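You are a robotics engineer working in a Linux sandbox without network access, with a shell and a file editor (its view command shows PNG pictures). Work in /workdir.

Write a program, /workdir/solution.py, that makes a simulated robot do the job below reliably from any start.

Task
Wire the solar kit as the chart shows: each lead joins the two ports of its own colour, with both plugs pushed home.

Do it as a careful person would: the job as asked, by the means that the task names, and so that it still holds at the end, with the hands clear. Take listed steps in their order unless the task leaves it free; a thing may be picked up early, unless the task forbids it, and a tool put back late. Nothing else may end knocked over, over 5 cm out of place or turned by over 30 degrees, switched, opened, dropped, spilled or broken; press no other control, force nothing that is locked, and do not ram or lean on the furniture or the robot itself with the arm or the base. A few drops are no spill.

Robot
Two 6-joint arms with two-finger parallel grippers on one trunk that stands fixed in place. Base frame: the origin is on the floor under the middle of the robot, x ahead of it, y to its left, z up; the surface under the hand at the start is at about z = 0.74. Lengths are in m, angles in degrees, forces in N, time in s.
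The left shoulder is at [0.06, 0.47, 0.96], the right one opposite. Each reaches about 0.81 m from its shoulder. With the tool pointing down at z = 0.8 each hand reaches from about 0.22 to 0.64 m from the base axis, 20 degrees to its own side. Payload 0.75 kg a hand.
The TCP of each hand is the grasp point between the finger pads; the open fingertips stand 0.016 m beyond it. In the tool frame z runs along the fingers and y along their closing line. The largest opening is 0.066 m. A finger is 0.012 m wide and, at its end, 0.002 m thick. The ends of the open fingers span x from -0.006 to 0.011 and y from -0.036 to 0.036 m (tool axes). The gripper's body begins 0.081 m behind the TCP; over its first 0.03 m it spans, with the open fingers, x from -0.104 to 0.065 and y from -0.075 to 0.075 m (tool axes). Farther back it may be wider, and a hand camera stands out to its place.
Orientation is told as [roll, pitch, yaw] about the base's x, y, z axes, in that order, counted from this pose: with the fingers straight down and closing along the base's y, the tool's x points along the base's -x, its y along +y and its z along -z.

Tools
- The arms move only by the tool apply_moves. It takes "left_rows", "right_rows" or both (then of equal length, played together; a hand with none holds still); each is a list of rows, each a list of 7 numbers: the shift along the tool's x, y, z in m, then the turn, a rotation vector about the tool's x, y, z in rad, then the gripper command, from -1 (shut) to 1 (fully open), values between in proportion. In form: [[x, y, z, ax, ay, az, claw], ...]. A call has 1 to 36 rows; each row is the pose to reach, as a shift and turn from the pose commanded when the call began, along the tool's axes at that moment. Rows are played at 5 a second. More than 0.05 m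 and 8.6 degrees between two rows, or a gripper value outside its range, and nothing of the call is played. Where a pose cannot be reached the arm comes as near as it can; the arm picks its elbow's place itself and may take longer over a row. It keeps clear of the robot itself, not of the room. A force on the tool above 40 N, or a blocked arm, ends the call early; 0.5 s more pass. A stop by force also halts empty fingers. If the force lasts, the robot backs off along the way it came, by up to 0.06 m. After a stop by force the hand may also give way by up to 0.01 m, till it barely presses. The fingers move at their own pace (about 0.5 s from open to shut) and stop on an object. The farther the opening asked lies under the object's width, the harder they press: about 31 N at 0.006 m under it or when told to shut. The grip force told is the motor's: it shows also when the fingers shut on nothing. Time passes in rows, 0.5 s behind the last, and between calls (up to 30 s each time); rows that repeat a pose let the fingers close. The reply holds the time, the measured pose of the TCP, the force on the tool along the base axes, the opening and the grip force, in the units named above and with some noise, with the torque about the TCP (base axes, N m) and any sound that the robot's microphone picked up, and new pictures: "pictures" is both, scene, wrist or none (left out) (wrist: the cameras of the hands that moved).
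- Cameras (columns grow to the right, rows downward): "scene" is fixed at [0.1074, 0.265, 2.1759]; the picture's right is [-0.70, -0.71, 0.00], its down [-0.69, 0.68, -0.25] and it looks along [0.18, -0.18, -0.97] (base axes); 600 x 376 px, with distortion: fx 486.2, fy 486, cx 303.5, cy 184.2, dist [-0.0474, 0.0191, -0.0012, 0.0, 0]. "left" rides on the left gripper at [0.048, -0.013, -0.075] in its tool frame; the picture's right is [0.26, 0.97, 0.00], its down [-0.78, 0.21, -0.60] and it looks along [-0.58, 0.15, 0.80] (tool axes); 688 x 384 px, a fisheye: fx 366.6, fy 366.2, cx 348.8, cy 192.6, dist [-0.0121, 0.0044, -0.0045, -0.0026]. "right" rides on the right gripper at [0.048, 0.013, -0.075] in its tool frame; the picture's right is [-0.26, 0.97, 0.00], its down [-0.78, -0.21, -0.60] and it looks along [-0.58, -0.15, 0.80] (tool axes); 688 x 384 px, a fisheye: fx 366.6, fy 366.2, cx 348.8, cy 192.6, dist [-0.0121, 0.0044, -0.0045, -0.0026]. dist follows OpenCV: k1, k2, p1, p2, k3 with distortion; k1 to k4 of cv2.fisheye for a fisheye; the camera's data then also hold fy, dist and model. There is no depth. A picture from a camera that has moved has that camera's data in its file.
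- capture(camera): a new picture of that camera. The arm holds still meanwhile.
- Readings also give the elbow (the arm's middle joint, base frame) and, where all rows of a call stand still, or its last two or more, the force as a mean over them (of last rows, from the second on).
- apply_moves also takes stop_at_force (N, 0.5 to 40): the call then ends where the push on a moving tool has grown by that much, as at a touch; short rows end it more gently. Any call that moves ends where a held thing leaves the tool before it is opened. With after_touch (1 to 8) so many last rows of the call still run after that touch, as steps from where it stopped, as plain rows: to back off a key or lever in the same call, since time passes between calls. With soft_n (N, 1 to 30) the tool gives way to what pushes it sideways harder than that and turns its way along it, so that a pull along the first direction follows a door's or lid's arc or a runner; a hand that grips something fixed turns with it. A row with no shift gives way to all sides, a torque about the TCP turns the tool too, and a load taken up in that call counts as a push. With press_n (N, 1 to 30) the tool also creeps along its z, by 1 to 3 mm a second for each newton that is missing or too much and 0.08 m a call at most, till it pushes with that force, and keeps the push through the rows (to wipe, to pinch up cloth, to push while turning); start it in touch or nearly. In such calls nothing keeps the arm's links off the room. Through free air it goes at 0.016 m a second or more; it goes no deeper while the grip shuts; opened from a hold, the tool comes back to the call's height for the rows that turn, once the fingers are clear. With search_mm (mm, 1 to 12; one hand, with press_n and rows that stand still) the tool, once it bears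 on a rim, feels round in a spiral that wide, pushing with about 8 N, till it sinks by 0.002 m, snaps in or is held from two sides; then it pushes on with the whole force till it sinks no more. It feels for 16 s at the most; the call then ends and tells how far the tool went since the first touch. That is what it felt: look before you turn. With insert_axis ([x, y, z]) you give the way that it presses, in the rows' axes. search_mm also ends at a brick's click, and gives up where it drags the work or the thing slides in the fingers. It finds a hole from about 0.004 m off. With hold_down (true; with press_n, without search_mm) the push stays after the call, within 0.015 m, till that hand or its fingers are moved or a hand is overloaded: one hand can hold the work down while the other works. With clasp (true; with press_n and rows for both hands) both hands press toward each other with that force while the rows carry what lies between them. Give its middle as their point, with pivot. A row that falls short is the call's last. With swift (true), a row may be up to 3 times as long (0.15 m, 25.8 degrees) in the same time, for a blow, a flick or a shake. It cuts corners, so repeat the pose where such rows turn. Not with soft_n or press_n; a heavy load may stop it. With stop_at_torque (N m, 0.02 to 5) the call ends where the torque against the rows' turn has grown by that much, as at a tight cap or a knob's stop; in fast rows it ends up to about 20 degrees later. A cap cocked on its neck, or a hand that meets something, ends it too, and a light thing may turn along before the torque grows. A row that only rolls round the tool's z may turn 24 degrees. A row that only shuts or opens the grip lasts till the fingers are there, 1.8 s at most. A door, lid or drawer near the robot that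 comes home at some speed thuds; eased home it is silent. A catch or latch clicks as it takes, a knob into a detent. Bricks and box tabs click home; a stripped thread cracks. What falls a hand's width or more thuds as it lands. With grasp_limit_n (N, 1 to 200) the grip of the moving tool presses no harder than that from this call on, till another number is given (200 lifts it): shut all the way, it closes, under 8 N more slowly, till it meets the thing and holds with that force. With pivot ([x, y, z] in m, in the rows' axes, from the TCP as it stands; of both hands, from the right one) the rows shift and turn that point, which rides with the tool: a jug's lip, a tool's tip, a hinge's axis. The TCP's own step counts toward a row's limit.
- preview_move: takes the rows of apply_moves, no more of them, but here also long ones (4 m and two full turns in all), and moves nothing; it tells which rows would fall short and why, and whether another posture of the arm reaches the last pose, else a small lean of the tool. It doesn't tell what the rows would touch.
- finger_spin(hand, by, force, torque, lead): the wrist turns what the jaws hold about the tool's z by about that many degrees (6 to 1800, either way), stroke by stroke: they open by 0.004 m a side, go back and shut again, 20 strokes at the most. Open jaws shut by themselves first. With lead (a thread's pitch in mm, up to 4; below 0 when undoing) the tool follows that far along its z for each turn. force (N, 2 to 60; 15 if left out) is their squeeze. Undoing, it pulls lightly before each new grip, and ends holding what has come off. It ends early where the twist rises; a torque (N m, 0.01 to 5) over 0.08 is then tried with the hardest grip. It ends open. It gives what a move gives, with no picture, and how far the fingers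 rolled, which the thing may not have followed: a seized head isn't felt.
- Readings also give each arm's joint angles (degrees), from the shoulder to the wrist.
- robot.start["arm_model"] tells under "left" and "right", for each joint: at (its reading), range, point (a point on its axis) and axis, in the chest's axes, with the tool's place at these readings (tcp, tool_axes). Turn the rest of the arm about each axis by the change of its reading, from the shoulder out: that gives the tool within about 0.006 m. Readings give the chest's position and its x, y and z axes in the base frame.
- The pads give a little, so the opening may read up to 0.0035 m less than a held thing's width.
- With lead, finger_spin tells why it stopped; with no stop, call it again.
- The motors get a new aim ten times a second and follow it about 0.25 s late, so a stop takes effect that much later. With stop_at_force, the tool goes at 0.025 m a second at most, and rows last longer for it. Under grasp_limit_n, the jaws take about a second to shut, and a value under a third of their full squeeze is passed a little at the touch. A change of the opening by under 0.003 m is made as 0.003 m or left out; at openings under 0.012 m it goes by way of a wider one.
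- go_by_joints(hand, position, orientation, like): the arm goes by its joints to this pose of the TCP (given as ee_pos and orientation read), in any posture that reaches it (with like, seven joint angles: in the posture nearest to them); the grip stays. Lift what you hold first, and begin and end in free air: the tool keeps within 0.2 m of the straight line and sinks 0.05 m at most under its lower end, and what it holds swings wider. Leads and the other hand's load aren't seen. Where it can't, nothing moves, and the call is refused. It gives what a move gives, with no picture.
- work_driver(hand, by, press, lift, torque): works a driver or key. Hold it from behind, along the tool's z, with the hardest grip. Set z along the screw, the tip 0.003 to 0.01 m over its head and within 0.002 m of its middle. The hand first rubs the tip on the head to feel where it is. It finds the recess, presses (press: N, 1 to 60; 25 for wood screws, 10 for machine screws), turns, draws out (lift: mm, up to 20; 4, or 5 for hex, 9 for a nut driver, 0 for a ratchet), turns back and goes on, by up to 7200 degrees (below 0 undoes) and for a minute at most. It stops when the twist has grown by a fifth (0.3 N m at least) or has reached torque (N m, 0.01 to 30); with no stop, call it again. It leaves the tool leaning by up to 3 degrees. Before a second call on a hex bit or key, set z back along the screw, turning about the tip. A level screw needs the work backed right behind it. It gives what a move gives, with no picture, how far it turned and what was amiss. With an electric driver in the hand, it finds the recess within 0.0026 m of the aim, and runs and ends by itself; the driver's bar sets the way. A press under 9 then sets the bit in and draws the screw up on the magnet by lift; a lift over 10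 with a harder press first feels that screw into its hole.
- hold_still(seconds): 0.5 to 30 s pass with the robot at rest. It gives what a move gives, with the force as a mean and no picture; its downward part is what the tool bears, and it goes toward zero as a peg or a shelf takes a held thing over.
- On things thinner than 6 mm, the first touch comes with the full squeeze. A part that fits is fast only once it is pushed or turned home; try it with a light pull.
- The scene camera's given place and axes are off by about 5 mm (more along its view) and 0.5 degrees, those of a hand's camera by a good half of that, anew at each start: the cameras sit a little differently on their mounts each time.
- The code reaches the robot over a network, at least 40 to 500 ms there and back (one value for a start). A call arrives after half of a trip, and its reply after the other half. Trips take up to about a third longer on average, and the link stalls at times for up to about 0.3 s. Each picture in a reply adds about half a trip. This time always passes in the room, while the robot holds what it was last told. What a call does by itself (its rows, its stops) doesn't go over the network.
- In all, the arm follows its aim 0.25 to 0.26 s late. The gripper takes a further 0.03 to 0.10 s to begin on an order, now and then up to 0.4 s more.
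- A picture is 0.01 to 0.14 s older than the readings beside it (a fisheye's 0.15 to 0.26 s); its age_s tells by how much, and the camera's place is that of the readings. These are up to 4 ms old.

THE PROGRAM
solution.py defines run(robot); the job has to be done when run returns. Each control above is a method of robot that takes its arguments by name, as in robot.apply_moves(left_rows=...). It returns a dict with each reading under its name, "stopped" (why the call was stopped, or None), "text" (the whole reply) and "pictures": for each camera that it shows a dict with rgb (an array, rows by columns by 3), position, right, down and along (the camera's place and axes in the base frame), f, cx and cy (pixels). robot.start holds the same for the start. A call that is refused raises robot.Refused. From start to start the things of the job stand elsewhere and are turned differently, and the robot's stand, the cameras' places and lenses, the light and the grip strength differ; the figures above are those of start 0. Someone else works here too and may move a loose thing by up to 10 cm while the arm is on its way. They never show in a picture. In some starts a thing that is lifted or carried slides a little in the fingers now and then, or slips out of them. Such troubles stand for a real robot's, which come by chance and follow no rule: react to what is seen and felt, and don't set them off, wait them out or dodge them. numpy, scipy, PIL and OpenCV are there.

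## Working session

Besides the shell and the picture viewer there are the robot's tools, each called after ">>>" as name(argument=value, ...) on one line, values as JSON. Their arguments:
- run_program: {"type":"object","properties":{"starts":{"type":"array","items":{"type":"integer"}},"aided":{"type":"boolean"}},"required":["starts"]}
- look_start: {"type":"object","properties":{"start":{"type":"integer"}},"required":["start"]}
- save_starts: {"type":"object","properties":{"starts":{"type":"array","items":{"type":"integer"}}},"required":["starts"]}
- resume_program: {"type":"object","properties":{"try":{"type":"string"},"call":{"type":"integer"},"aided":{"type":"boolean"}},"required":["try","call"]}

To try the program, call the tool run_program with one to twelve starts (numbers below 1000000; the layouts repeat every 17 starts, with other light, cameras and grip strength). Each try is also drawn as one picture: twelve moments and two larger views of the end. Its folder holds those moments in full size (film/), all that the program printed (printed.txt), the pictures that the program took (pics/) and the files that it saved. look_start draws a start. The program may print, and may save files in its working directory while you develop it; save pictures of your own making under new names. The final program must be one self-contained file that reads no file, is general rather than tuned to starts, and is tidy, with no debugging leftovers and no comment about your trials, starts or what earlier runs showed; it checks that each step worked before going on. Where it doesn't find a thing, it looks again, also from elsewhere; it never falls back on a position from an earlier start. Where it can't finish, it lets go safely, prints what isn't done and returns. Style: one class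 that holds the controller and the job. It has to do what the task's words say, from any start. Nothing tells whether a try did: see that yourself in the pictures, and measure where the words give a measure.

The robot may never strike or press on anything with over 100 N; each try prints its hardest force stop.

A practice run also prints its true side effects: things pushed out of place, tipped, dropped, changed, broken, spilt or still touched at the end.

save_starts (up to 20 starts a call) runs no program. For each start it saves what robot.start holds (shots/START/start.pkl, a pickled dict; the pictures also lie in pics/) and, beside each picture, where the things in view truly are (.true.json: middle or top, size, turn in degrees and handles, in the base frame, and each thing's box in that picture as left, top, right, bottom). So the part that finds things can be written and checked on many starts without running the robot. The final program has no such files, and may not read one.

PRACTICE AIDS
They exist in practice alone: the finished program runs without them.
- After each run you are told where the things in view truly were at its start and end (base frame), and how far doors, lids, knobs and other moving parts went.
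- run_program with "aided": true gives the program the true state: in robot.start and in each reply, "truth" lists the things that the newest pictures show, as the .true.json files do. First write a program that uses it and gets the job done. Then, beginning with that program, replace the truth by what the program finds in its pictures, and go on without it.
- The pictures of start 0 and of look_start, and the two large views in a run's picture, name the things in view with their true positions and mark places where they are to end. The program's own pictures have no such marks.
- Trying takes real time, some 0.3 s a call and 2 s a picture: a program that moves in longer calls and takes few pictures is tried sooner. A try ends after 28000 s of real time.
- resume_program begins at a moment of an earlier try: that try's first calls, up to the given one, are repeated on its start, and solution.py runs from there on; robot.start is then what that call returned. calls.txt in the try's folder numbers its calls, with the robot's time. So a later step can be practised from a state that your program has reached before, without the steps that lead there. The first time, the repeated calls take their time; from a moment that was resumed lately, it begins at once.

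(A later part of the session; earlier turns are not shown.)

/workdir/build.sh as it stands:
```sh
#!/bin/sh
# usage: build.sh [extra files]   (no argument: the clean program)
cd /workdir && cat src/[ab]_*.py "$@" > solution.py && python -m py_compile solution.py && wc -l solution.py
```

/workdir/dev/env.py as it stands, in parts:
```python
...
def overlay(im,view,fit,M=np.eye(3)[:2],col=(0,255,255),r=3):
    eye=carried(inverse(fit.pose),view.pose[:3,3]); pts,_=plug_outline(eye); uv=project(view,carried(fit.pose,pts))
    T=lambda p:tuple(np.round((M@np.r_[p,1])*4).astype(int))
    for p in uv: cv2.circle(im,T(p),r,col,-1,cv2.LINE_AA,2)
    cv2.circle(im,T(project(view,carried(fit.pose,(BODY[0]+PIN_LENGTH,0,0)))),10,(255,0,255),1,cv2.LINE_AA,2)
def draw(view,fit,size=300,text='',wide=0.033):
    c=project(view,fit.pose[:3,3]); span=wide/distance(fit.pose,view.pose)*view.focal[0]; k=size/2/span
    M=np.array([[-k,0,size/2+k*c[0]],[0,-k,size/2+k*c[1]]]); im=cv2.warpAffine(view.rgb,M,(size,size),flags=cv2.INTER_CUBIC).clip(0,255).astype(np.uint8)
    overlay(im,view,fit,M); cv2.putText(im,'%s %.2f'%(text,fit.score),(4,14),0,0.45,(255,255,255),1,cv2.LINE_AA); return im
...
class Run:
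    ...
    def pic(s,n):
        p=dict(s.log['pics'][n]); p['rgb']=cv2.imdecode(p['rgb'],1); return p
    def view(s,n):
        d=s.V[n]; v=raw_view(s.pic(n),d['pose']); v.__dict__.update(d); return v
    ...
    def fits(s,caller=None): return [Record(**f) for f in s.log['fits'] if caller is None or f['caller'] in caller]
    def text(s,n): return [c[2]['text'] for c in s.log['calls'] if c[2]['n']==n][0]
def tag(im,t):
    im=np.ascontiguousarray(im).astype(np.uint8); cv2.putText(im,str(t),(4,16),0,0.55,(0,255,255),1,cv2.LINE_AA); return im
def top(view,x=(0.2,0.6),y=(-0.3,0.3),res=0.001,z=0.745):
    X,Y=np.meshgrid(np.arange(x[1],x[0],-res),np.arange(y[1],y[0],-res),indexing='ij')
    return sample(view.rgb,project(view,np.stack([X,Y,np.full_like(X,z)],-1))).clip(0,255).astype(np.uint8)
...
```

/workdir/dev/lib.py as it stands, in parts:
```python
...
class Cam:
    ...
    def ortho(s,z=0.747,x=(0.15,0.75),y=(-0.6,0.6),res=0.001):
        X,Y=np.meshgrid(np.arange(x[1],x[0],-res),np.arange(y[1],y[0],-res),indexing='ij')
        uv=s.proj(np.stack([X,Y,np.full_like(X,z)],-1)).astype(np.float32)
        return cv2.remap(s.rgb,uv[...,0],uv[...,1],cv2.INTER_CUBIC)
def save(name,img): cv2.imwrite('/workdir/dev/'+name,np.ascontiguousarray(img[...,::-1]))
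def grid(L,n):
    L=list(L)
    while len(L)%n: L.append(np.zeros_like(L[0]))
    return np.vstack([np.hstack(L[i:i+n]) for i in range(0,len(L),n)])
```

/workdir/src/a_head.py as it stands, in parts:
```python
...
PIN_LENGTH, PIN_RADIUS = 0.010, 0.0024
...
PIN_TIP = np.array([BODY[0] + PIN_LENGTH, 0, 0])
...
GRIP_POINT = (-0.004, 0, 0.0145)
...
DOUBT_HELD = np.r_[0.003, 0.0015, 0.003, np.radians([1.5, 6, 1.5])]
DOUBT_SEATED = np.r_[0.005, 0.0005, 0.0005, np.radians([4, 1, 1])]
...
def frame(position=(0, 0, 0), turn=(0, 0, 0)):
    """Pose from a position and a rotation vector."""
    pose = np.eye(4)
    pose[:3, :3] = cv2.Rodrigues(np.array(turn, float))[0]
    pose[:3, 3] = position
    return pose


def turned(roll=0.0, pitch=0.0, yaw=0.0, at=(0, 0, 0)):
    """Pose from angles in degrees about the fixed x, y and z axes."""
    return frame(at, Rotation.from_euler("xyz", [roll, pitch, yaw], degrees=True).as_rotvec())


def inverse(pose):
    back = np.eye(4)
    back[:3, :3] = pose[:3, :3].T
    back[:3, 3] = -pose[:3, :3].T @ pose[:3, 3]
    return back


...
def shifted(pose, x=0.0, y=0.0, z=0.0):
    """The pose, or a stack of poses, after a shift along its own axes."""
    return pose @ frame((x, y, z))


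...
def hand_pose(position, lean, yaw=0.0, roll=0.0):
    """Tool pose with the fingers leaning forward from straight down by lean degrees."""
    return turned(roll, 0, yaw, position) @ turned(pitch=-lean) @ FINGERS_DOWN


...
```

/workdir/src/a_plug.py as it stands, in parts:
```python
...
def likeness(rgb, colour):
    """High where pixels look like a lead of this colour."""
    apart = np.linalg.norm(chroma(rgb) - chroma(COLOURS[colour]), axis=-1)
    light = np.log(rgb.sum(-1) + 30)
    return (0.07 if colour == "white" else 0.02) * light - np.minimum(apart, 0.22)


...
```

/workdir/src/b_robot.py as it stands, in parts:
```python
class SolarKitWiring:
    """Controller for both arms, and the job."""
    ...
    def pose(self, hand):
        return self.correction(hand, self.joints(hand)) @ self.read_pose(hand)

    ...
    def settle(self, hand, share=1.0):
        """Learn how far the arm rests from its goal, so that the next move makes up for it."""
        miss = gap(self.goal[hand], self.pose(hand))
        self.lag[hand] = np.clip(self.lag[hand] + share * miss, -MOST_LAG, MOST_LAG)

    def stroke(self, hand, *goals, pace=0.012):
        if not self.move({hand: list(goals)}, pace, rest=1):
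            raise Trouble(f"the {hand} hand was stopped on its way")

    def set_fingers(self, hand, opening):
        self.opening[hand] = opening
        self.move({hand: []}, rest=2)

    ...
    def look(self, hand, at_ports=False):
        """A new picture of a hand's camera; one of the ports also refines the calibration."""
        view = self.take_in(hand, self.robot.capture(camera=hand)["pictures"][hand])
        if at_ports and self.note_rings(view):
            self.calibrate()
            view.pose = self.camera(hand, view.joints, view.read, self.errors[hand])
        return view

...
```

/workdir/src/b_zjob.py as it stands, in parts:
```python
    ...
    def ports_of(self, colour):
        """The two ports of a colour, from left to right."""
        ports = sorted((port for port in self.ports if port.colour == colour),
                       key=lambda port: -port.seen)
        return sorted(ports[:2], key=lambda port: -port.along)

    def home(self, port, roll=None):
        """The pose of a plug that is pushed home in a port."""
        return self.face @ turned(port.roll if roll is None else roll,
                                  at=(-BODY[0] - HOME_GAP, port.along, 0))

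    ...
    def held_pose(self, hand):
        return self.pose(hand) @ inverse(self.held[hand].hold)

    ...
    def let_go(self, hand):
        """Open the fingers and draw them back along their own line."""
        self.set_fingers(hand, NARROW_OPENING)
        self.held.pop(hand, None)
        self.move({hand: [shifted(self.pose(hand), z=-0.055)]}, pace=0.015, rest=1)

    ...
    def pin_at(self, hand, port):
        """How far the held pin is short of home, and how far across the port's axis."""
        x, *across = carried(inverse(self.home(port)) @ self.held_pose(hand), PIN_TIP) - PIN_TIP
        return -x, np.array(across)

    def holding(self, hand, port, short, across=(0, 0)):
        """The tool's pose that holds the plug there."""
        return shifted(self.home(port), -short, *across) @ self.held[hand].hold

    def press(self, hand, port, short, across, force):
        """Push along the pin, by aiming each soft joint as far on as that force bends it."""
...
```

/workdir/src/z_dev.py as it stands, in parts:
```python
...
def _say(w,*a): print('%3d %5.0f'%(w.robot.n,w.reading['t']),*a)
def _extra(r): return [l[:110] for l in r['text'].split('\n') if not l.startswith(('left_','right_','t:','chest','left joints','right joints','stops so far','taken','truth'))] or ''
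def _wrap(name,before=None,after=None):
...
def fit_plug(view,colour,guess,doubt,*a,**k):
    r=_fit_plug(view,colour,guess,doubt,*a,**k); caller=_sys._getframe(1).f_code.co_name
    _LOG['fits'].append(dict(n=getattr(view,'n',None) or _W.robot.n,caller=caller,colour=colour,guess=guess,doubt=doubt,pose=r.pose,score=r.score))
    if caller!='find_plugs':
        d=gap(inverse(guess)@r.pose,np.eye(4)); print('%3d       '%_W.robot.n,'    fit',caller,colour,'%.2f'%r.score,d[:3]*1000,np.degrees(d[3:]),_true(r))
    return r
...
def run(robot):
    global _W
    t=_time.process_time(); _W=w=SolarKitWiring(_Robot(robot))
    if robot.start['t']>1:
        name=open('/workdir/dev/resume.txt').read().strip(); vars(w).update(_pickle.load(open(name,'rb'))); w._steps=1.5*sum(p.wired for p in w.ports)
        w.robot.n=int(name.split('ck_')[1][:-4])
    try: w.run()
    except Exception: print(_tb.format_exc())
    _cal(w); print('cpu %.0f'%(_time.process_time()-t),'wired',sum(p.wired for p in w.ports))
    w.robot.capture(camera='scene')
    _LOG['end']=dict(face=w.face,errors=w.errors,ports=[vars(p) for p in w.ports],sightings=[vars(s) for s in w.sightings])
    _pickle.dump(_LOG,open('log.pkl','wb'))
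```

View /workdir/dev/v.png

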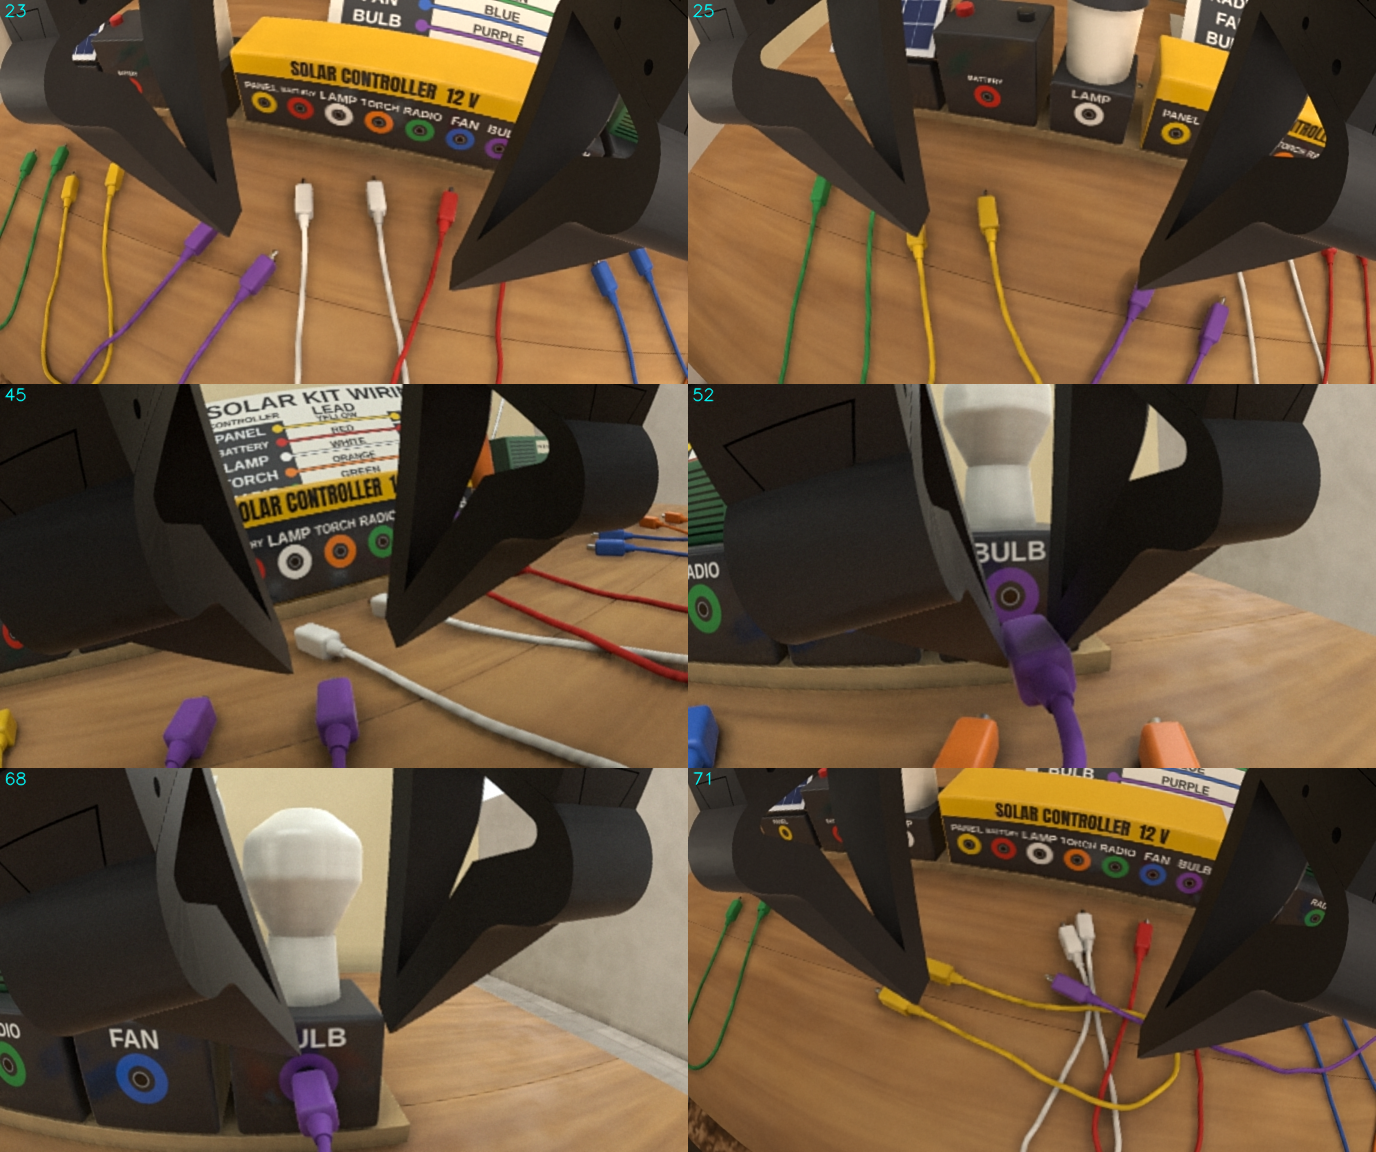

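```bash
cd /workdir && cat > dev/t1.py <<'E'
exec(open('/workdir/dev/env.py').read())
R=Run('011')
for n in (23,45,52,68,69,86):
    print(n,[(t['name'],np.round(t.get('centre',0),4).tolist()) for t in R.pic(n)['truth']])
print(R.pic(68)['truth'])
print(R.text(61))
E
python dev/t1.py | cut -c1-1500; grep -h -i "snap" runs/0*/printed.txt | cut -c1-400 | head -20; cat shots/3/pics/*scene*.true.json | head -c 600
```

```text
23 [('yellow lead', [0.313, 0.209, 0.744]), ('yellow plug', [0.406, 0.295, 0.747]), ('yellow plug', [0.437, 0.245, 0.747]), ('red lead', [0.364, -0.097, 0.744]), ('red plug', [0.485, -0.073, 0.747]), ('red plug', [0.492, -0.128, 0.747]), ('white lead', [0.351, -0.022, 0.744]), ('white plug', [0.461, 0.045, 0.747]), ('white plug', [0.479, -0.012, 0.747]), ('orange lead', [0.345, -0.382, 0.744]), ('orange plug', [0.473, -0.388, 0.747]), ('orange plug', [0.455, -0.445, 0.747]), ('green lead', [0.311, 0.336, 0.743]), ('green plug', [0.417, 0.407, 0.747]), ('green plug', [0.438, 0.351, 0.747]), ('blue lead', [0.35, -0.31, 0.744])]
45 [('yellow lead', [0.313, 0.209, 0.744]), ('yellow plug', [0.406, 0.295, 0.747]), ('yellow plug', [0.437, 0.245, 0.747]), ('red lead', [0.364, -0.097, 0.744]), ('red plug', [0.485, -0.073, 0.747]), ('red plug', [0.492, -0.128, 0.747]), ('white lead', [0.351, -0.022, 0.744]), ('white plug', [0.461, 0.045, 0.747]), ('white plug', [0.479, -0.012, 0.747]), ('orange lead', [0.345, -0.382, 0.744]), ('orange plug', [0.473, -0.388, 0.747]), ('orange plug', [0.455, -0.445, 0.747]), ('green lead', [0.311, 0.336, 0.743]), ('green plug', [0.417, 0.407, 0.747]), ('green plug', [0.438, 0.351, 0.747]), ('blue lead', [0.35, -0.31, 0.744])]
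52 [('yellow lead', [0.37, -0.021, 0.748]), ('yellow plug', [0.37, 0.112, 0.747]), ('yellow plug', [0.406, 0.091, 0.747]), ('red lead', [0.364, -0.097, 0.744]), ('red plug', [0.485, -0.073, 0.747]), ('red plug', [0.492, -0.128, 0.747]), ('white lead', [0.353, -0.042, 0.743]), ('white plug', [0.463, -0.01, 0.747]), ('white plug', [0.481, -0.019, 0.747]), ('orange lead', [0.345, -0.382, 0.744]), ('orange plug', [0.473, -0.388, 0.747]), ('orange plug', [0.455, -0.445, 0.747]), ('green lead', [0.311, 0.336, 0.743]), ('green plug', [0.417, 0.407, 0.747]), ('green plug', [0.438, 0.351, 0.747]), ('blue lead', [0.35, -0.31, 0.744])]
68 [('yellow lead', [0.372, -0.021, 0.747]), ('yellow plug', [0.37, 0.112, 0.747]), ('yellow plug', [0.406, 0.091, 0.747]), ('red lead', [0.364, -0.097, 0.744]), ('red plug', [0.485, -0.073, 0.747]), ('red plug', [0.492, -0.128, 0.747]), ('white lead', [0.353, -0.042, 0.743]), ('white plug', [0.463, -0.01, 0.747]), ('white plug', [0.482, -0.019, 0.747]), ('orange lead', [0.345, -0.382, 0.744]), ('orange plug', [0.473, -0.388, 0.747]), ('orange plug', [0.455, -0.445, 0.747]), ('green lead', [0.311, 0.336, 0.743]), ('green plug', [0.417, 0.407, 0.747]), ('green plug', [0.438, 0.351, 0.747]), ('blue lead', [0.35, -0.31, 0.744])]
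69 [('yellow lead', [0.372, -0.021, 0.747]), ('yellow plug', [0.37, 0.112, 0.747]), ('yellow plug', [0.406, 0.091, 0.747]), ('red lead', [0.364, -0.097, 0.744]), ('red plug', [0.485, -0.073, 0.747]), ('red plug', [0.492, -0.128, 0.747]), ('white lead', [0.353, -0.042, 0.743]), ('white plug', [0.463, -0.01, 0.747]), ('white plug', [0.482, -0.019, 0.747]), ('orange lead', [0.345, -0.382, 0.744]), ('orange plug', [0.473, -0.388, 0.747]), ('orange plug', [0.455, -0.445, 0.747]), ('green lead', [0.311, 0.336, 0.743]), ('green plug', [0.417, 0.407, 0.747]), ('green plug', [0.438, 0.351, 0.747]), ('blue lead', [0.35, -0.31, 0.744])]
86 [('yellow lead', [0.379, -0.198, 0.747]), ('yellow plug', [0.36, -0.069, 0.751]), ('yellow plug', [0.405, -0.078, 0.747]), ('red lead', [0.366, -0.111, 0.743]), ('red plug', [0.487, -0.079, 0.747]), ('red plug', [0.492, -0.128, 0.747]), ('white lead', [0.354, -0.044, 0.744]), ('white plug', [0.469, -0.008, 0.747]), ('white plug', [0.48, -0.023, 0.747]), ('orange lead', [0.344, -0.382, 0.744]), ('orange plug', [0.473, -0.388, 0.747]), ('orange plug', [0.454, -0.45, 0.747]), ('green lead', [0.311, 0.336, 0.743]), ('green plug', [0.417, 0.407, 0.747]), ('green plug', [0.438, 0.351, 0.747]), ('blue lead', [0.35, -0.31, 0.744])]
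[{'name': 'yellow lead', 'centre': [0.372, -0.021, 0.747], 'corners': [[0.334, -0.083, 0.751], [0.388, -0.101, 0.753], [0.403, 0.069, 0.747], [0.366, 0.09, 0.747]], 'top_z': 0.754}, {'name': 'yellow plug', 'centre': [0.37, 0.112, 0.747], 'size': [0.014, 0.014, 0.05], 'yaw': -10.0, 'tilt': 90, 'foot_top_z': [0.74, 0.754]}, {'name': 'yellow plug', 'centre': [0.406, 0.091, 0.747], 'size': [0.014, 0.014, 0.05], 'yaw': -7.0, 'tilt': 90, 'foot_top_z': [0.74, 0.754]}, {'name': 'red lead', 'centre': [0.364, -0.097, 0.744], 'corners': [[0.29, -0.071, 0.742], [0.29, -0.124, 0.742], [0.469, -0.127, 0.747], [0.462, -0.071, 0.747]], 'top_z': 0.747}, {'name': 'red plug', 'centre': [0.485, -0.073, 0.747], 'size': [0.014, 0.014, 0.05], 'yaw': -94.0, 'tilt': 90, 'foot_top_z': [0.74, 0.754]}, {'name': 'red plug', 'centre': [0.492, -0.128, 0.747], 'size': [0.014, 0.014, 0.05], 'yaw': -91.0, 'tilt': 90, 'foot_top_z': [0.74, 0.754]}, {'name': 'white lead', 'centre': [0.353, -0.042, 0.743], 'corners': [[0.273, -0.025, 0.743], [0.276, -0.069, 0.746], [0.46, -0.025, 0.747], [0.46, -0.025, 0.747]], 'top_z': 0.747}, {'name': 'white plug', 'centre': [0.463, -0.01, 0.747], 'size': [0.014, 0.014, 0.05], 'yaw': -61.0, 'tilt': 91, 'foot_top_z': [0.74, 0.755]}, {'name': 'white plug', 'centre': [0.482, -0.019, 0.747], 'size': [0.014, 0.014, 0.05], 'yaw': -74.0, 'tilt': 90, 'foot_top_z': [0.74, 0.754]}, {'name': 'orange lead', 'centre': [0.345, -0.382, 0.744], 'corners': [[0.263, -0.38, 0.745], [0.433, -0.439
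t: 98.0
left_ee_pos: [0.3452, 0.4025, 0.9186]
left_orientation: [-0.7, 2.7, 0.8]
left_force: [2.0, -0.7, -0.9]
left_moment: [0.02, 0.09, -0.02]
left_opening: 0.0661
left_gripper_force: 0.1
left_joint angles: [12.4, -3.9, 0.0, 122.8, 1.4, 63.6, 12.6]
left_elbow: [0.098, 0.462, 1.263]
right_ee_pos: [0.5001, -0.4007, 0.7945]
right_orientation: [-11.7, -40.5, 12.4]
right_force: [-26.6, -1.3, 2.5]
right_moment: [0.09, 0.53, -0.03]
right_opening: 0.0129
right_gripper_force: 32.7
right_joint angles: [14.9, 24.4, 0.0, 127.8, -131.6, 18.0, 135.0]
right_elbow: [0.2319, -0.4239, 1.2089]
right joints allow a turn about the tool's z of: [40.0, -310.0]
chest position: [-0.0002, -0.0001, 0.9599]
chest axes: [[1.0, 0.0, 0.0002], [0.0, 1.0, 0.0001], [-0.0002, -0.0001, 1.0]]
push -0.009 l t 64.7 P [522.7 178.2 794.8] miss [6.4 1.7 2. ] [-0.7 -0.5  0. ] F [-21.1, 13.4, 8.1] op 0.0129 33.1 ['heard: snap']
 93 F 24       tip [8.36 0.25 1.09] [-0.5 -0.1  0.2] dq [0. 0. 0. 0. 0. 0.] F [-4.3, 5.6, 1.4] [-0.17, -0.17, -0.31] 12.9 ['heard: snap', 'stopped in row 4 (left hand): the arm was blocked; the commanded pose is now the measured one']
{"time_s": 0.0, "things": [{"name": "yellow lead", "centre": [0.313, 0.209, 0.744], "corners": [[0.237, 0.201, 0.746], [0.257, 0.15, 0.744], [0.416, 0.235, 0.747], [0.387, 0.284, 0.747]], "top_z": 0.747, "box": [218, 177, 269, 239]}, {"name": "yellow plug", "centre": [0.406, 0.295, 0.747], "size": [0.014, 0.014, 0.05], "yaw": -60.0, "tilt": 90, "foot_top_z": [0.74, 0.754], "box": [209, 175, 220, 189]}, {"name": "yellow plug", "centre": [0.437, 0.245, 0.747], "size": [0.014, 0.014, 0.05], "yaw": -65.0, "tilt": 90, "foot_top_z": [0.74, 0.754], "box": [226, 162, 236, 177]}, {"name": "red lead", "
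```

```bash
cd /workdir && cat > dev/t1.py <<'E'
exec(open('/workdir/dev/env.py').read())
R=Run('011')
ims=[]
for n,idx in ((52,(0,6)),(80,(0,3)),(68,(0,)),(74,(0,))):
    v=R.view(n); F=[f for f in R.fits(('measure_hold','insert','pick')) if f.n==n]
    for i in idx:
        ims.append(draw(v,F[i],400,'%d'%n))
    L=likeness(v.smooth,'purple'); v2=Record(**vars(v)); v2.rgb=np.dstack([(L+0.1)*1000]*3).astype(np.float32)
    ims.append(draw(v2,F[0],400,'%d'%n))
save('v.png',grid(ims,3))
E
python dev/t1.py
```

```text
(no output)
```

View /workdir/dev/v.png

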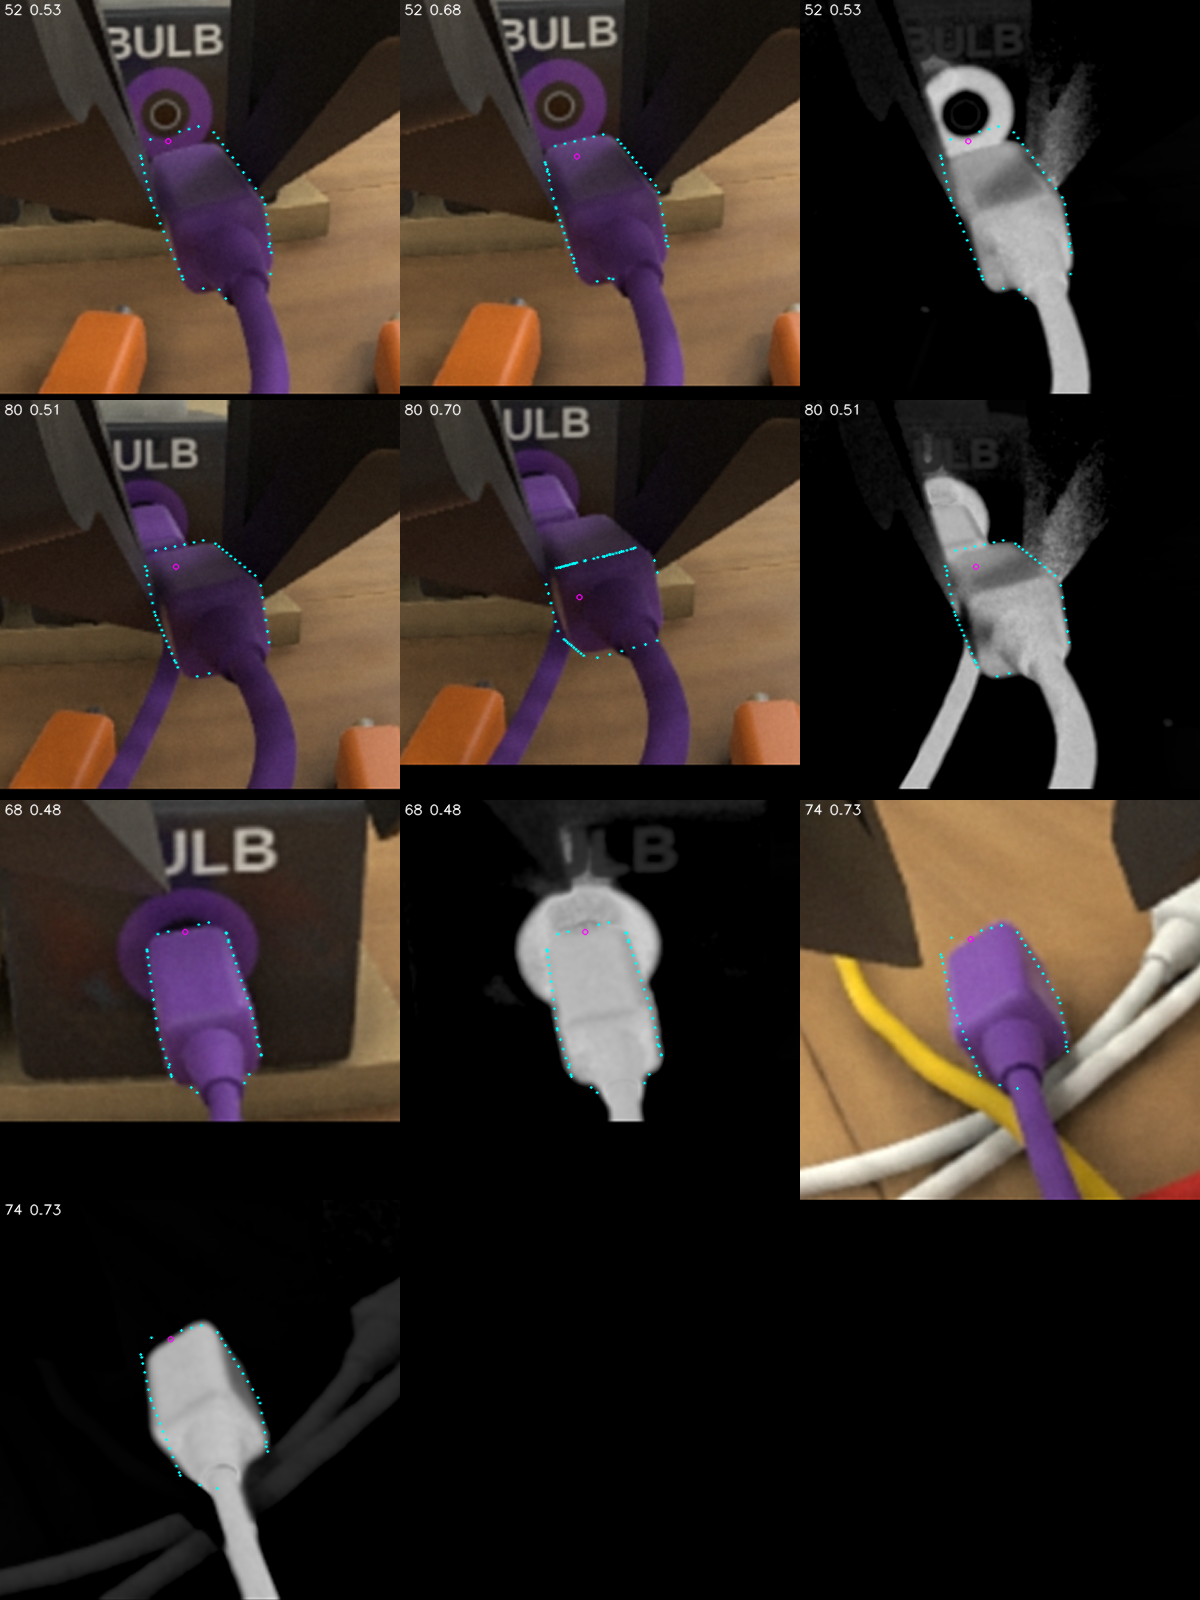

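```bash
cd /workdir && ls runs/011_start3/film; cat > dev/t1.py <<'E'
exec(open('/workdir/dev/env.py').read())
R=Run('011')
ims=[tag(top(R.view(n),x=(0.2,0.52),y=(-0.2,0.45),res=0.0008),n) for n in (23,42,71)]
S=[tag(cv2.resize(Cam(R.pic(n)).ortho(x=(0.2,0.52),y=(-0.5,0.45),res=0.00117),ims[0].shape[1::-1]),n) for n in (32,69,85)]
save('v.png',np.hstack([np.vstack(ims),np.vstack(S)]))
E
python dev/t1.py
```

```text
00_0s.png
01_19s.png
02_41s.png
03_52s.png
04_55s.png
05_57s.png
06_72s.png
07_93s.png
08_110s.png
09_125s.png
10_146s.png
11_147s.png
```

View /workdir/dev/v.png

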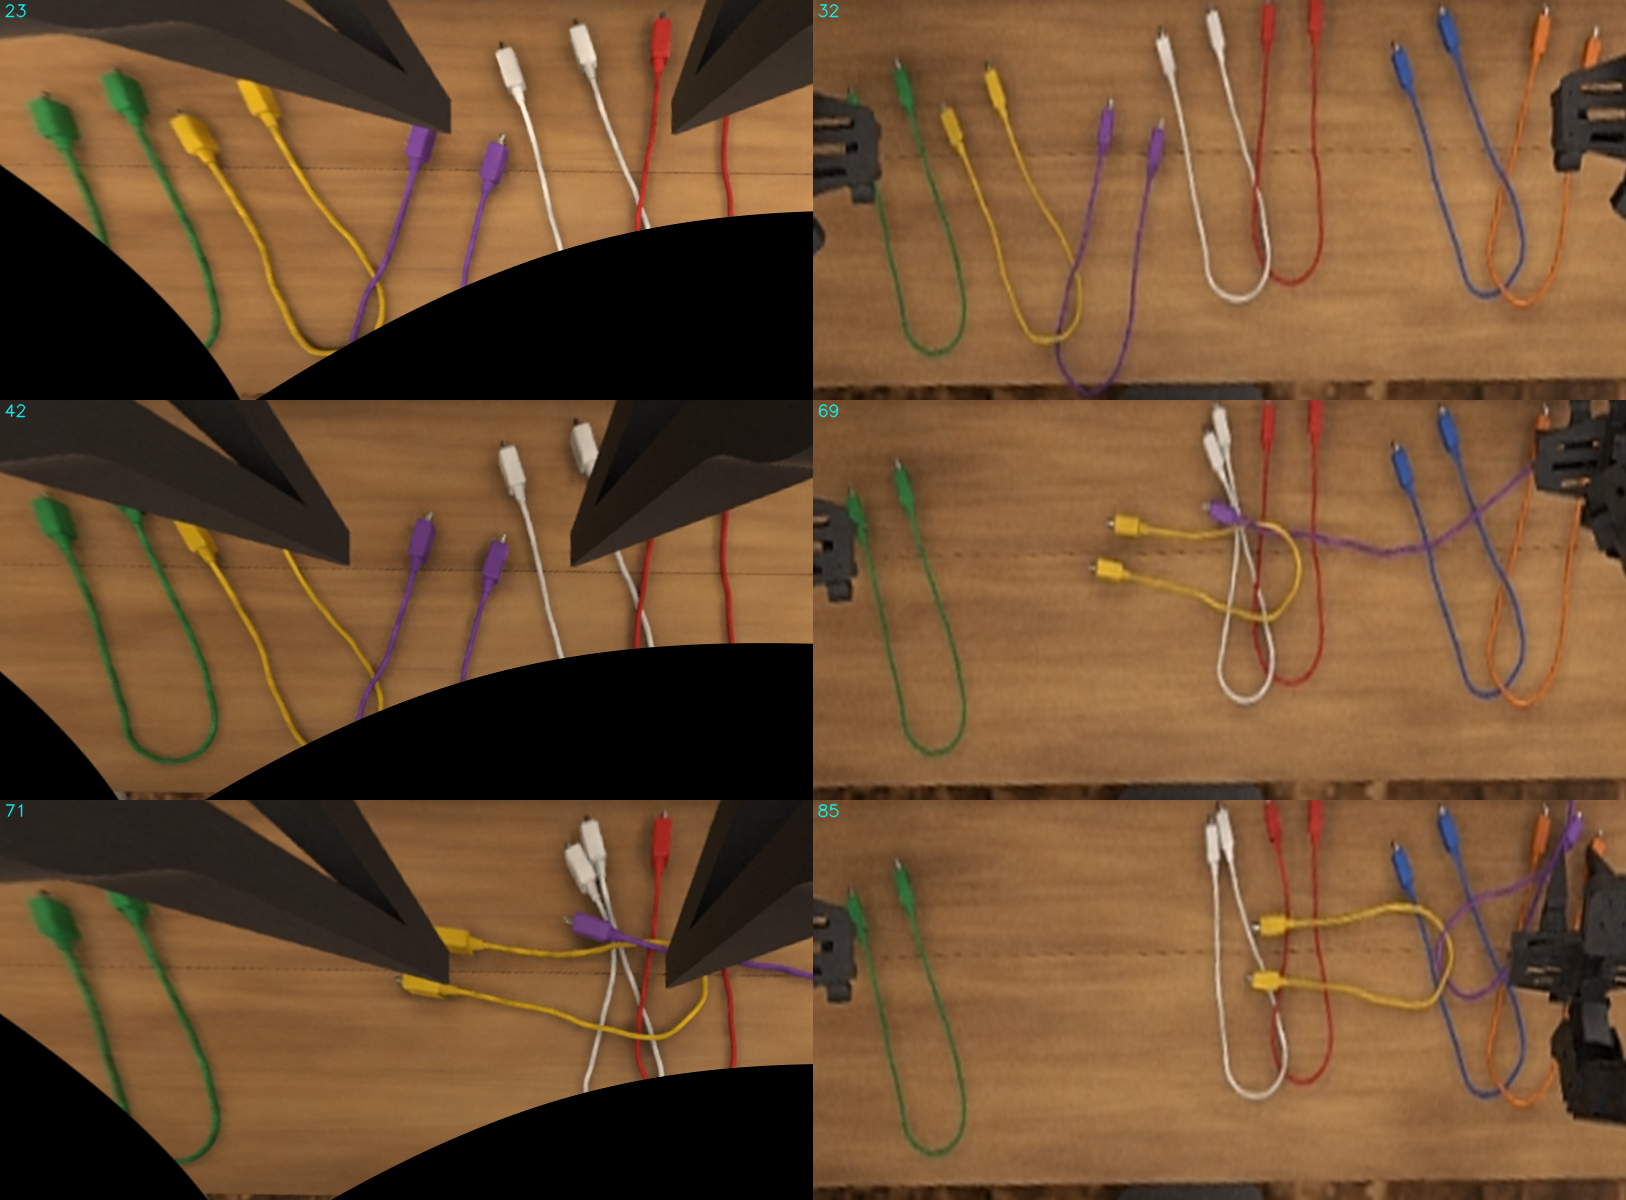

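```bash
cd /workdir && cat dev/mkstate.py dev/x_base.py dev/x3.py | head -150; sed -n 60,72p runs/011_start3/calls.txt | cut -c1-200
```

```text
# usage: mkstate.py RUN START CALL  -> dev/state.pkl for resume experiments
exec(open('dev/env.py').read())
name,start,call=sys.argv[1],int(sys.argv[2]),int(sys.argv[3])
R=Run(name); S=states(R,start); e=R.log['end']
aim={h:[s for s in S if s.hand==h and s.n<=call][-1].aim for h in HANDS}
st=load(start)
pickle.dump(dict(aim=aim,face=e['face'],errors=e['errors'],ports=e['ports'],start={k:v for k,v in st.items() if k!='pictures'}),open('dev/state.pkl','wb'))
print(e['face'],e['errors'],[(p['colour'],round(p['along'],4)) for p in e['ports']])

import pickle as _pickle, traceback as _tb
np.set_printoptions(linewidth=240,suppress=True,precision=2)
_LOG=dict(calls=[],views=[],fits=[])
class _Robot:
    def __init__(s,r,start): s.r=r; s.start={**start,**r.start}; s.Refused=r.Refused; s.n=0
    def __getattr__(s,name):
        f=getattr(s.r,name)
        def call(**k):
            rep=f(**k); s.n+=1
            _LOG['calls'].append((name,k,{a:b for a,b in rep.items() if a!='pictures'}))
            return rep
        return call
def _extra(r): return [l[:250] for l in r['text'].split('\n') if not l.startswith(('left_','right_','t:','chest','left joints','right joints','stops so far','taken','truth'))] or ''
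def boot(robot):
    st=_pickle.load(open('/workdir/dev/state.pkl','rb'))
    print('start keys',[k for k in robot.start if k not in st['start']],'arm_model' in robot.start)
    w=SolarKitWiring(_Robot(robot,st['start'])); w.aim=st['aim']; w.face=st['face']; w.errors=st['errors']; w.ports=[Record(**p) for p in st['ports']]
    w.note_rings=lambda v:False; w.middle=np.median([p.along for p in w.ports]); w.goal={h:w.pose(h) for h in HANDS}
    return w
def tip(w,hand,port):
    """pin tip relative to the port's mouth, mm, and plug angles"""
    p=inverse(w.face@frame((0,port.along,0)))@w.pose(hand)@inverse(w.held[hand].hold)
    return carried(p,(BODY[0]+PIN_LENGTH,0,0))*1000,Rotation.from_matrix(p[:3,:3]).as_euler('xyz',degrees=True)
def dq(w,hand): return np.degrees(solve_joints(w.arm[hand],w.aim[hand])-solve_joints(w.arm[hand],w.read_pose(hand)))
def say(w,hand,port,label):
    t,a=tip(w,hand,port); r=w.reading
    print('%3d %-10s tip'%(w.robot.n,label),t,a.round(1),'dq',dq(w,hand),'F',r[hand+'_force'],r[hand+'_moment'],'%.1f'%(r[hand+'_opening']*1000),_extra(r))
def run(robot):
    w=boot(robot)
    try: experiment(w)
    except Exception: print(_tb.format_exc())
    _pickle.dump(_LOG,open('log.pkl','wb'))
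def jac(arm,q,point):
    chain=np.array(links(arm,q)); axes=np.einsum('nij,nj->ni',chain[:,:3,:3],arm.axes); pts=np.einsum('nij,nj->ni',chain[:,:3,:3],arm.points)+chain[:,:3,3]
    return np.cross(axes,point-pts).T
K=np.array([70,130,180,55,150,30.])
def experiment(w):
    hand='left'; port=w.ports_of('white')[1]; w.opening[hand]=0.0
    w.held[hand]=held=Record(colour='white',hold=hand_pose(GRIP_POINT,42))
    for _ in range(2): f=w.measure_hold(hand); print(f.score,held.hold[:3,3]*1000)
    arm=w.arm[hand]
    mouth=w.face@frame((0,port.along,0))
    def qdes(x,y=0,z=0): return w.posture(hand,mouth@frame((x/1000-BODY[0]-PIN_LENGTH,y/1000,z/1000))@held.hold)
    def go(q,n,rest=1,**k):
        q0=solve_joints(arm,w.aim[hand]); sh=list(np.arange(1,n+1)/n)+[1]*rest
        return w.play({hand:[tool_at(arm,q0+s*(q-q0)) for s in sh]},**k)
    lag=np.radians(dq(w,hand))
    def approach(y,z):
        nonlocal lag
        go(qdes(-45,y,z)+lag,4); go(qdes(-15,y,z)+lag,4); D=[dq(w,hand)]
        for x in (-8,-3):
            lag=np.radians(np.mean(D,0)); go(qdes(x,y,z)+lag,1); D.append(dq(w,hand)); say(w,hand,port,'x %.0f'%x)
        lag=np.radians(np.mean(D,0))
    def push(F,y,z,ahead=0.5,n=2):
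        x=max(tip(w,hand,port)[0][0],-0.5); q=qdes(x+ahead,y,z)
        J=jac(arm,q,carried(w.pose(hand)@inverse(held.hold),(BODY[0]+PIN_LENGTH,0,0)))
        ok=go(q+lag+J.T@(F*w.face[:3,0])/K,n); say(w,hand,port,'F %.0f'%F); return ok
    for y,z in ((2,0),(-2,0),(0,2),(0,-2),(3.5,0),(-3.5,0),(0,3.5),(0,-3.5)):
        print('---',y,z); approach(y,z)
        for F in (0,3,6): push(F,y,z)
        push(6,0,0); push(6,0,0)
        go(qdes(-2)+lag,2)
    f=w.measure_hold(hand); print(f.score,held.hold[:3,3]*1000)
    approach(0,0)
    for F in (0,4,10,15,20,24,27,27):
        if not push(F,0,0,1.0,4) or 'snap' in w.reading['text']: break
    w.look(hand); print([t for t in w.reading.get('truth',[]) if t['name']=='white plug'])
    push(0,0,0,0,4); w.set_fingers(hand,0.026); say(w,hand,port,'open'); w.look(hand)
    w.move({hand:[w.pose(hand)@frame((0,0,-0.05))]},pace=0.015,rest=1); w.look(hand)
60 96.8 s apply_moves
61 98.0 s apply_moves
62 99.7 s apply_moves
63 101.9 s apply_moves
64 104.3 s apply_moves
65 105.5 s apply_moves
66 107.4 s apply_moves
67 109.2 s apply_moves
68 109.5 s capture
69 110.2 s capture
70 113.8 s apply_moves
71 114.2 s capture
72 118.5 s apply_moves
```

```bash
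cd /workdir && python - <<'E'
s=open('src/z_dev.py').read()
s=s.replace("    try: w.run()\n","    try: globals().get('experiment',SolarKitWiring.run)(w)\n")
s=s.replace("def _extra(r): return [l[:110] for","def _extra(r): return [l.replace('the force on the tool passed its limit at','force').split('(the read')[0].split('; the comm')[0][:90] for")
open('src/z_dev.py','w').write(s)
E
cat > dev/x4.py <<'E'
def experiment(w):
    hand='right'; port=w.ports_of('purple')[1]; w._port=port; w._trail=[]
    ideal=hand_pose(GRIP_POINT,42)
    w.held[hand]=held=Record(colour='purple',hold=ideal.copy())
    def cycle_push(aim):
        short=PIN_LENGTH if w.pin_at(hand,port)[0]>0.007 else w.pin_at(hand,port)[0]; across=aim
        for force in (3,7,11,14,17,20,23):
            w.press(hand,port,min(short,PIN_LENGTH)-0.001,(across+aim)/2,force)
            before=short; short,across=w.pin_at(hand,port)
            w._trail.append(str(np.round(w.reading[hand+'_force']).astype(int)).replace(' ',','))
            if 'snap' in w.reading['text'] or w.reading['stopped']: break
            if force>8 and short>0.0075: break
        w.press(hand,port,short,across,0)
        return short
    def regrip(short):
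        w.set_fingers(hand,0.021); held.hold=ideal.copy()
        w.stroke(hand,shifted(w.holding(hand,port,short),z=-0.05)); w.settle(hand)
        f=fit_plug(w.look(hand),'purple',w.home(port),DOUBT_SEATED)
        for back in (0.026,0.010,0):
            w.stroke(hand,shifted(w.holding(hand,port,short),z=-back)); w.settle(hand,0.6)
        w.set_fingers(hand,0.0)
        held.hold[[0,2],3]=(inverse(shifted(w.home(port),-short))@w.pose(hand))[[0,2],3]
        print('hold',held.hold[:3,3]*1000,w.pin_at(hand,port))
        fit_plug(w.look(hand),'purple',w.held_pose(hand),DOUBT_HELD)
    regrip(0.0022); cycle_push(np.zeros(2)); regrip(0.0)
    true=held.hold.copy()
    for dy,dz,pitch in ((0,0,0),(0,1,0),(0,-1,0),(1,0,0),(0,0,4),(0,0,-4),(0,0,0)):
        print('--- error',dy,dz,pitch)
        for force in (-6,-12,-18,-23):
            short,across=w.pin_at(hand,port); w.press(hand,port,short+0.001,(0,0),force)
            if w.pin_at(hand,port)[0]>0.008: break
        else:
            print('not pulled',w._trail); break
        held.hold=true.copy()
        w.stroke(hand,w.holding(hand,port,0.07),w.holding(hand,port,0.05),pace=0.015); w.settle(hand)
        fit_plug(w.look(hand),'purple',w.held_pose(hand),DOUBT_HELD)
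        held.hold=inverse(frame(PIN_TIP)@turned(pitch=pitch,at=(0,dy/1000,dz/1000))@frame(-PIN_TIP))@true
        for short,share in ((0.026,0.8),(0.020,0.5),(0.0165,0.5),(0.0135,0.5)):
            w.stroke(hand,w.holding(hand,port,short),pace=0.007); w.settle(hand,share)
        w.stroke(hand,w.holding(hand,port,PIN_LENGTH))
        cycle_push(np.zeros(2))
    w.let_go(hand); fit_plug(w.look(hand),'purple',w.home(port),DOUBT_SEATED)
E
echo /workdir/runs/011_start3/ck_69.pkl > dev/resume.txt; ./build.sh src/z_dev.py dev/x4.py
```

```text
1157 solution.py
```

>>> resume_program(try="011_start3", call=69)

```text
start 3: the program ran to its end; ended at 146 s after 27 calls; force stops 3, the hardest at 40 N; side effects: none; picture: runs/012_start3/film.png
truly, at the start (base frame, m): yellow lead middle [0.313, 0.209, 0.744]; yellow plug middle [0.406, 0.295, 0.747], turned -60.0 degrees; yellow plug middle [0.437, 0.245, 0.747], turned -65.0 degrees; red lead middle [0.364, -0.097, 0.744]; red plug middle [0.485, -0.073, 0.747], turned -94.0 degrees; red plug middle [0.492, -0.128, 0.747], turned -91.0 degrees; white lead middle [0.351, -0.022, 0.744]; white plug middle [0.461, 0.045, 0.747], turned -71.0 degrees; white plug middle [0.479, -0.012, 0.747], turned -72.0 degrees; orange lead middle [0.345, -0.382, 0.744]; orange plug middle [0.473, -0.388, 0.747], turned -107.0 degrees; orange plug middle [0.455, -0.445, 0.747], turned -107.0 degrees; green lead middle [0.311, 0.336, 0.743]; green plug middle [0.417, 0.407, 0.747], turned -70.0 degrees; green plug middle [0.438, 0.351, 0.747], turned -70.0 degrees; blue lead middle [0.35, -0.31, 0.744]
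truly, at the end (base frame, m): yellow lead middle [0.373, -0.022, 0.747]; yellow plug middle [0.37, 0.112, 0.747], turned -9.0 degrees; yellow plug middle [0.405, 0.091, 0.747], turned -7.0 degrees; red lead middle [0.364, -0.097, 0.744]; red plug middle [0.485, -0.073, 0.747], turned -94.0 degrees; red plug middle [0.492, -0.128, 0.747], turned -91.0 degrees; white lead middle [0.353, -0.042, 0.743]; white plug middle [0.463, -0.01, 0.747], turned -61.0 degrees; white plug middle [0.482, -0.019, 0.747], turned -74.0 degrees; orange lead middle [0.343, -0.381, 0.744]; orange plug middle [0.471, -0.388, 0.747], turned -107.0 degrees; orange plug middle [0.455, -0.445, 0.747], turned -107.0 degrees; green lead middle [0.311, 0.336, 0.743]; green plug middle [0.417, 0.407, 0.747], turned -70.0 degrees; green plug middle [0.438, 0.351, 0.747], turned -70.0 degrees; blue lead middle [0.35, -0.31, 0.744]
 70   112      set_fingers r P[ 473. -418.  839.] miss[-3.2  5.   2.8] F[ 6.  4. -4.] op 20.7 
 72            fit regrip purple 0.53 [-1.9 -0.2  0.2] [5.7 0.  0.3] 
 76   120      set_fingers r P[ 508. -415.  796.] miss[-0.5 -0.3  0.5] F[-6. -2.  5.] op 12.9 
hold [-3.5  0.  14. ] (np.float64(0.002208974945506738), array([ 0., -0.]))
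 77            fit regrip purple 0.63 [-1.5  0.2  0.5] [ 0.8 -0.6 -1. ] 
 80   124      push F3:1.7(0.3,-0.0)[17] [-16,,-1,,,5] F7:0.3(0.1,0.3)[20]['heard: snap'] [-20,,-2,,,5] F0:-0.1(0.3,0.2)[12]
 81   126      set_fingers r P[ 511. -417.  795.] miss[-0.6  1.5  1.4] F[-6. -2.  5.] op 20.7 
 83            fit regrip purple 0.53 [0.8 0.2 0.1] [ 1.3 -0.  -0.3] 
 87   134      set_fingers r P[ 510. -415.  797.] miss[ 0.3  0.4 -0.3] F[-8. -0.  6.] op 12.9 
hold [-4.3  0.  14.8] (np.float64(-3.257723073739338e-06), array([-0.,  0.]))
 88            fit regrip purple 0.74 [-1.8  0.4  0.7] [1.3 0.5 0.3] 
--- error 0 0 0
not pulled ['F-6:0.1(-0.2,-0.3)[6]', 'F-12:0.1(0.2,-0.7)[11]', 'F-18:0.7(0.5,-1.1)[18]', 'F-23:2.2(0.6,-1.7)[25]']
 93   142      set_fingers r P[ 485. -413.  774.] miss[-7.4  0.3 -5.7] F[2. 1. 2.] op 24.9 
 95            fit experiment purple 0.53 [-4.3  0.4 -0.1] [ 2.4 -0.1 -0.2] 
 95   144 CAL 52 [535.3   0.  782.2] -0.76 yel379/4 red271/5 whi179/4 yel102/4 red66/3 whi30/3 ora-6/3 gre-42/4 blu-78/4 pur-114/3 ora-181/2 gre-261/4 blu-344/5 pur-418/4
cpu 1 wired 0
```

```bash
cd /workdir; cat runs/012*/printed.txt | cut -c1-900
```

```text
 70   112      set_fingers r P[ 473. -418.  839.] miss[-3.2  5.   2.8] F[ 6.  4. -4.] op 20.7 
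 72            fit regrip purple 0.53 [-1.9 -0.2  0.2] [5.7 0.  0.3] 
 76   120      set_fingers r P[ 508. -415.  796.] miss[-0.5 -0.3  0.5] F[-6. -2.  5.] op 12.9 
hold [-3.5  0.  14. ] (np.float64(0.002208974945506738), array([ 0., -0.]))
 77            fit regrip purple 0.63 [-1.5  0.2  0.5] [ 0.8 -0.6 -1. ] 
 80   124      push F3:1.7(0.3,-0.0)[17] [-16,,-1,,,5] F7:0.3(0.1,0.3)[20]['heard: snap'] [-20,,-2,,,5] F0:-0.1(0.3,0.2)[12]
 81   126      set_fingers r P[ 511. -417.  795.] miss[-0.6  1.5  1.4] F[-6. -2.  5.] op 20.7 
 83            fit regrip purple 0.53 [0.8 0.2 0.1] [ 1.3 -0.  -0.3] 
 87   134      set_fingers r P[ 510. -415.  797.] miss[ 0.3  0.4 -0.3] F[-8. -0.  6.] op 12.9 
hold [-4.3  0.  14.8] (np.float64(-3.257723073739338e-06), array([-0.,  0.]))
 88            fit regrip purple 0.74 [-1.8  0.4  0.7] [1.3 0.5 0.3] 
--- error 0 0 0
not pulled ['F-6:0.1(-0.2,-0.3)[6]', 'F-12:0.1(0.2,-0.7)[11]', 'F-18:0.7(0.5,-1.1)[18]', 'F-23:2.2(0.6,-1.7)[25]']
 93   142      set_fingers r P[ 485. -413.  774.] miss[-7.4  0.3 -5.7] F[2. 1. 2.] op 24.9 
 95            fit experiment purple 0.53 [-4.3  0.4 -0.1] [ 2.4 -0.1 -0.2] 
 95   144 CAL 52 [535.3   0.  782.2] -0.76 yel379/4 red271/5 whi179/4 yel102/4 red66/3 whi30/3 ora-6/3 gre-42/4 blu-78/4 pur-114/3 ora-181/2 gre-261/4 blu-344/5 pur-418/4
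cpu 1 wired 0
```

```bash
cd /workdir && cat > dev/t1.py <<'E'
exec(open('/workdir/dev/env.py').read())
ims=[]
for name,n in (('011',52),('011',80),('012',77),('012',88),('012',72),('012',83)):
    R=Run(name); v=R.view(n); f=[f for f in R.fits(('measure_hold','regrip')) if f.n==n][0]
    im=cv2.resize(v.rgb[::-1,::-1][170:384,250:450],None,fx=2.5,fy=2.5,interpolation=cv2.INTER_CUBIC)
    im=(255*(im.clip(0,255)/255)**0.6).astype(np.uint8)
    M=np.array([[-2.5,0,2.5*(687-250)+0.75],[0,-2.5,2.5*(383-170)+0.75]])
    overlay(im,v,Record(pose=f.guess),M)
    ims.append(tag(im,name+' %d'%n))
save('v.png',grid(ims,3))
E
python dev/t1.py
```

```text
(no output)
```

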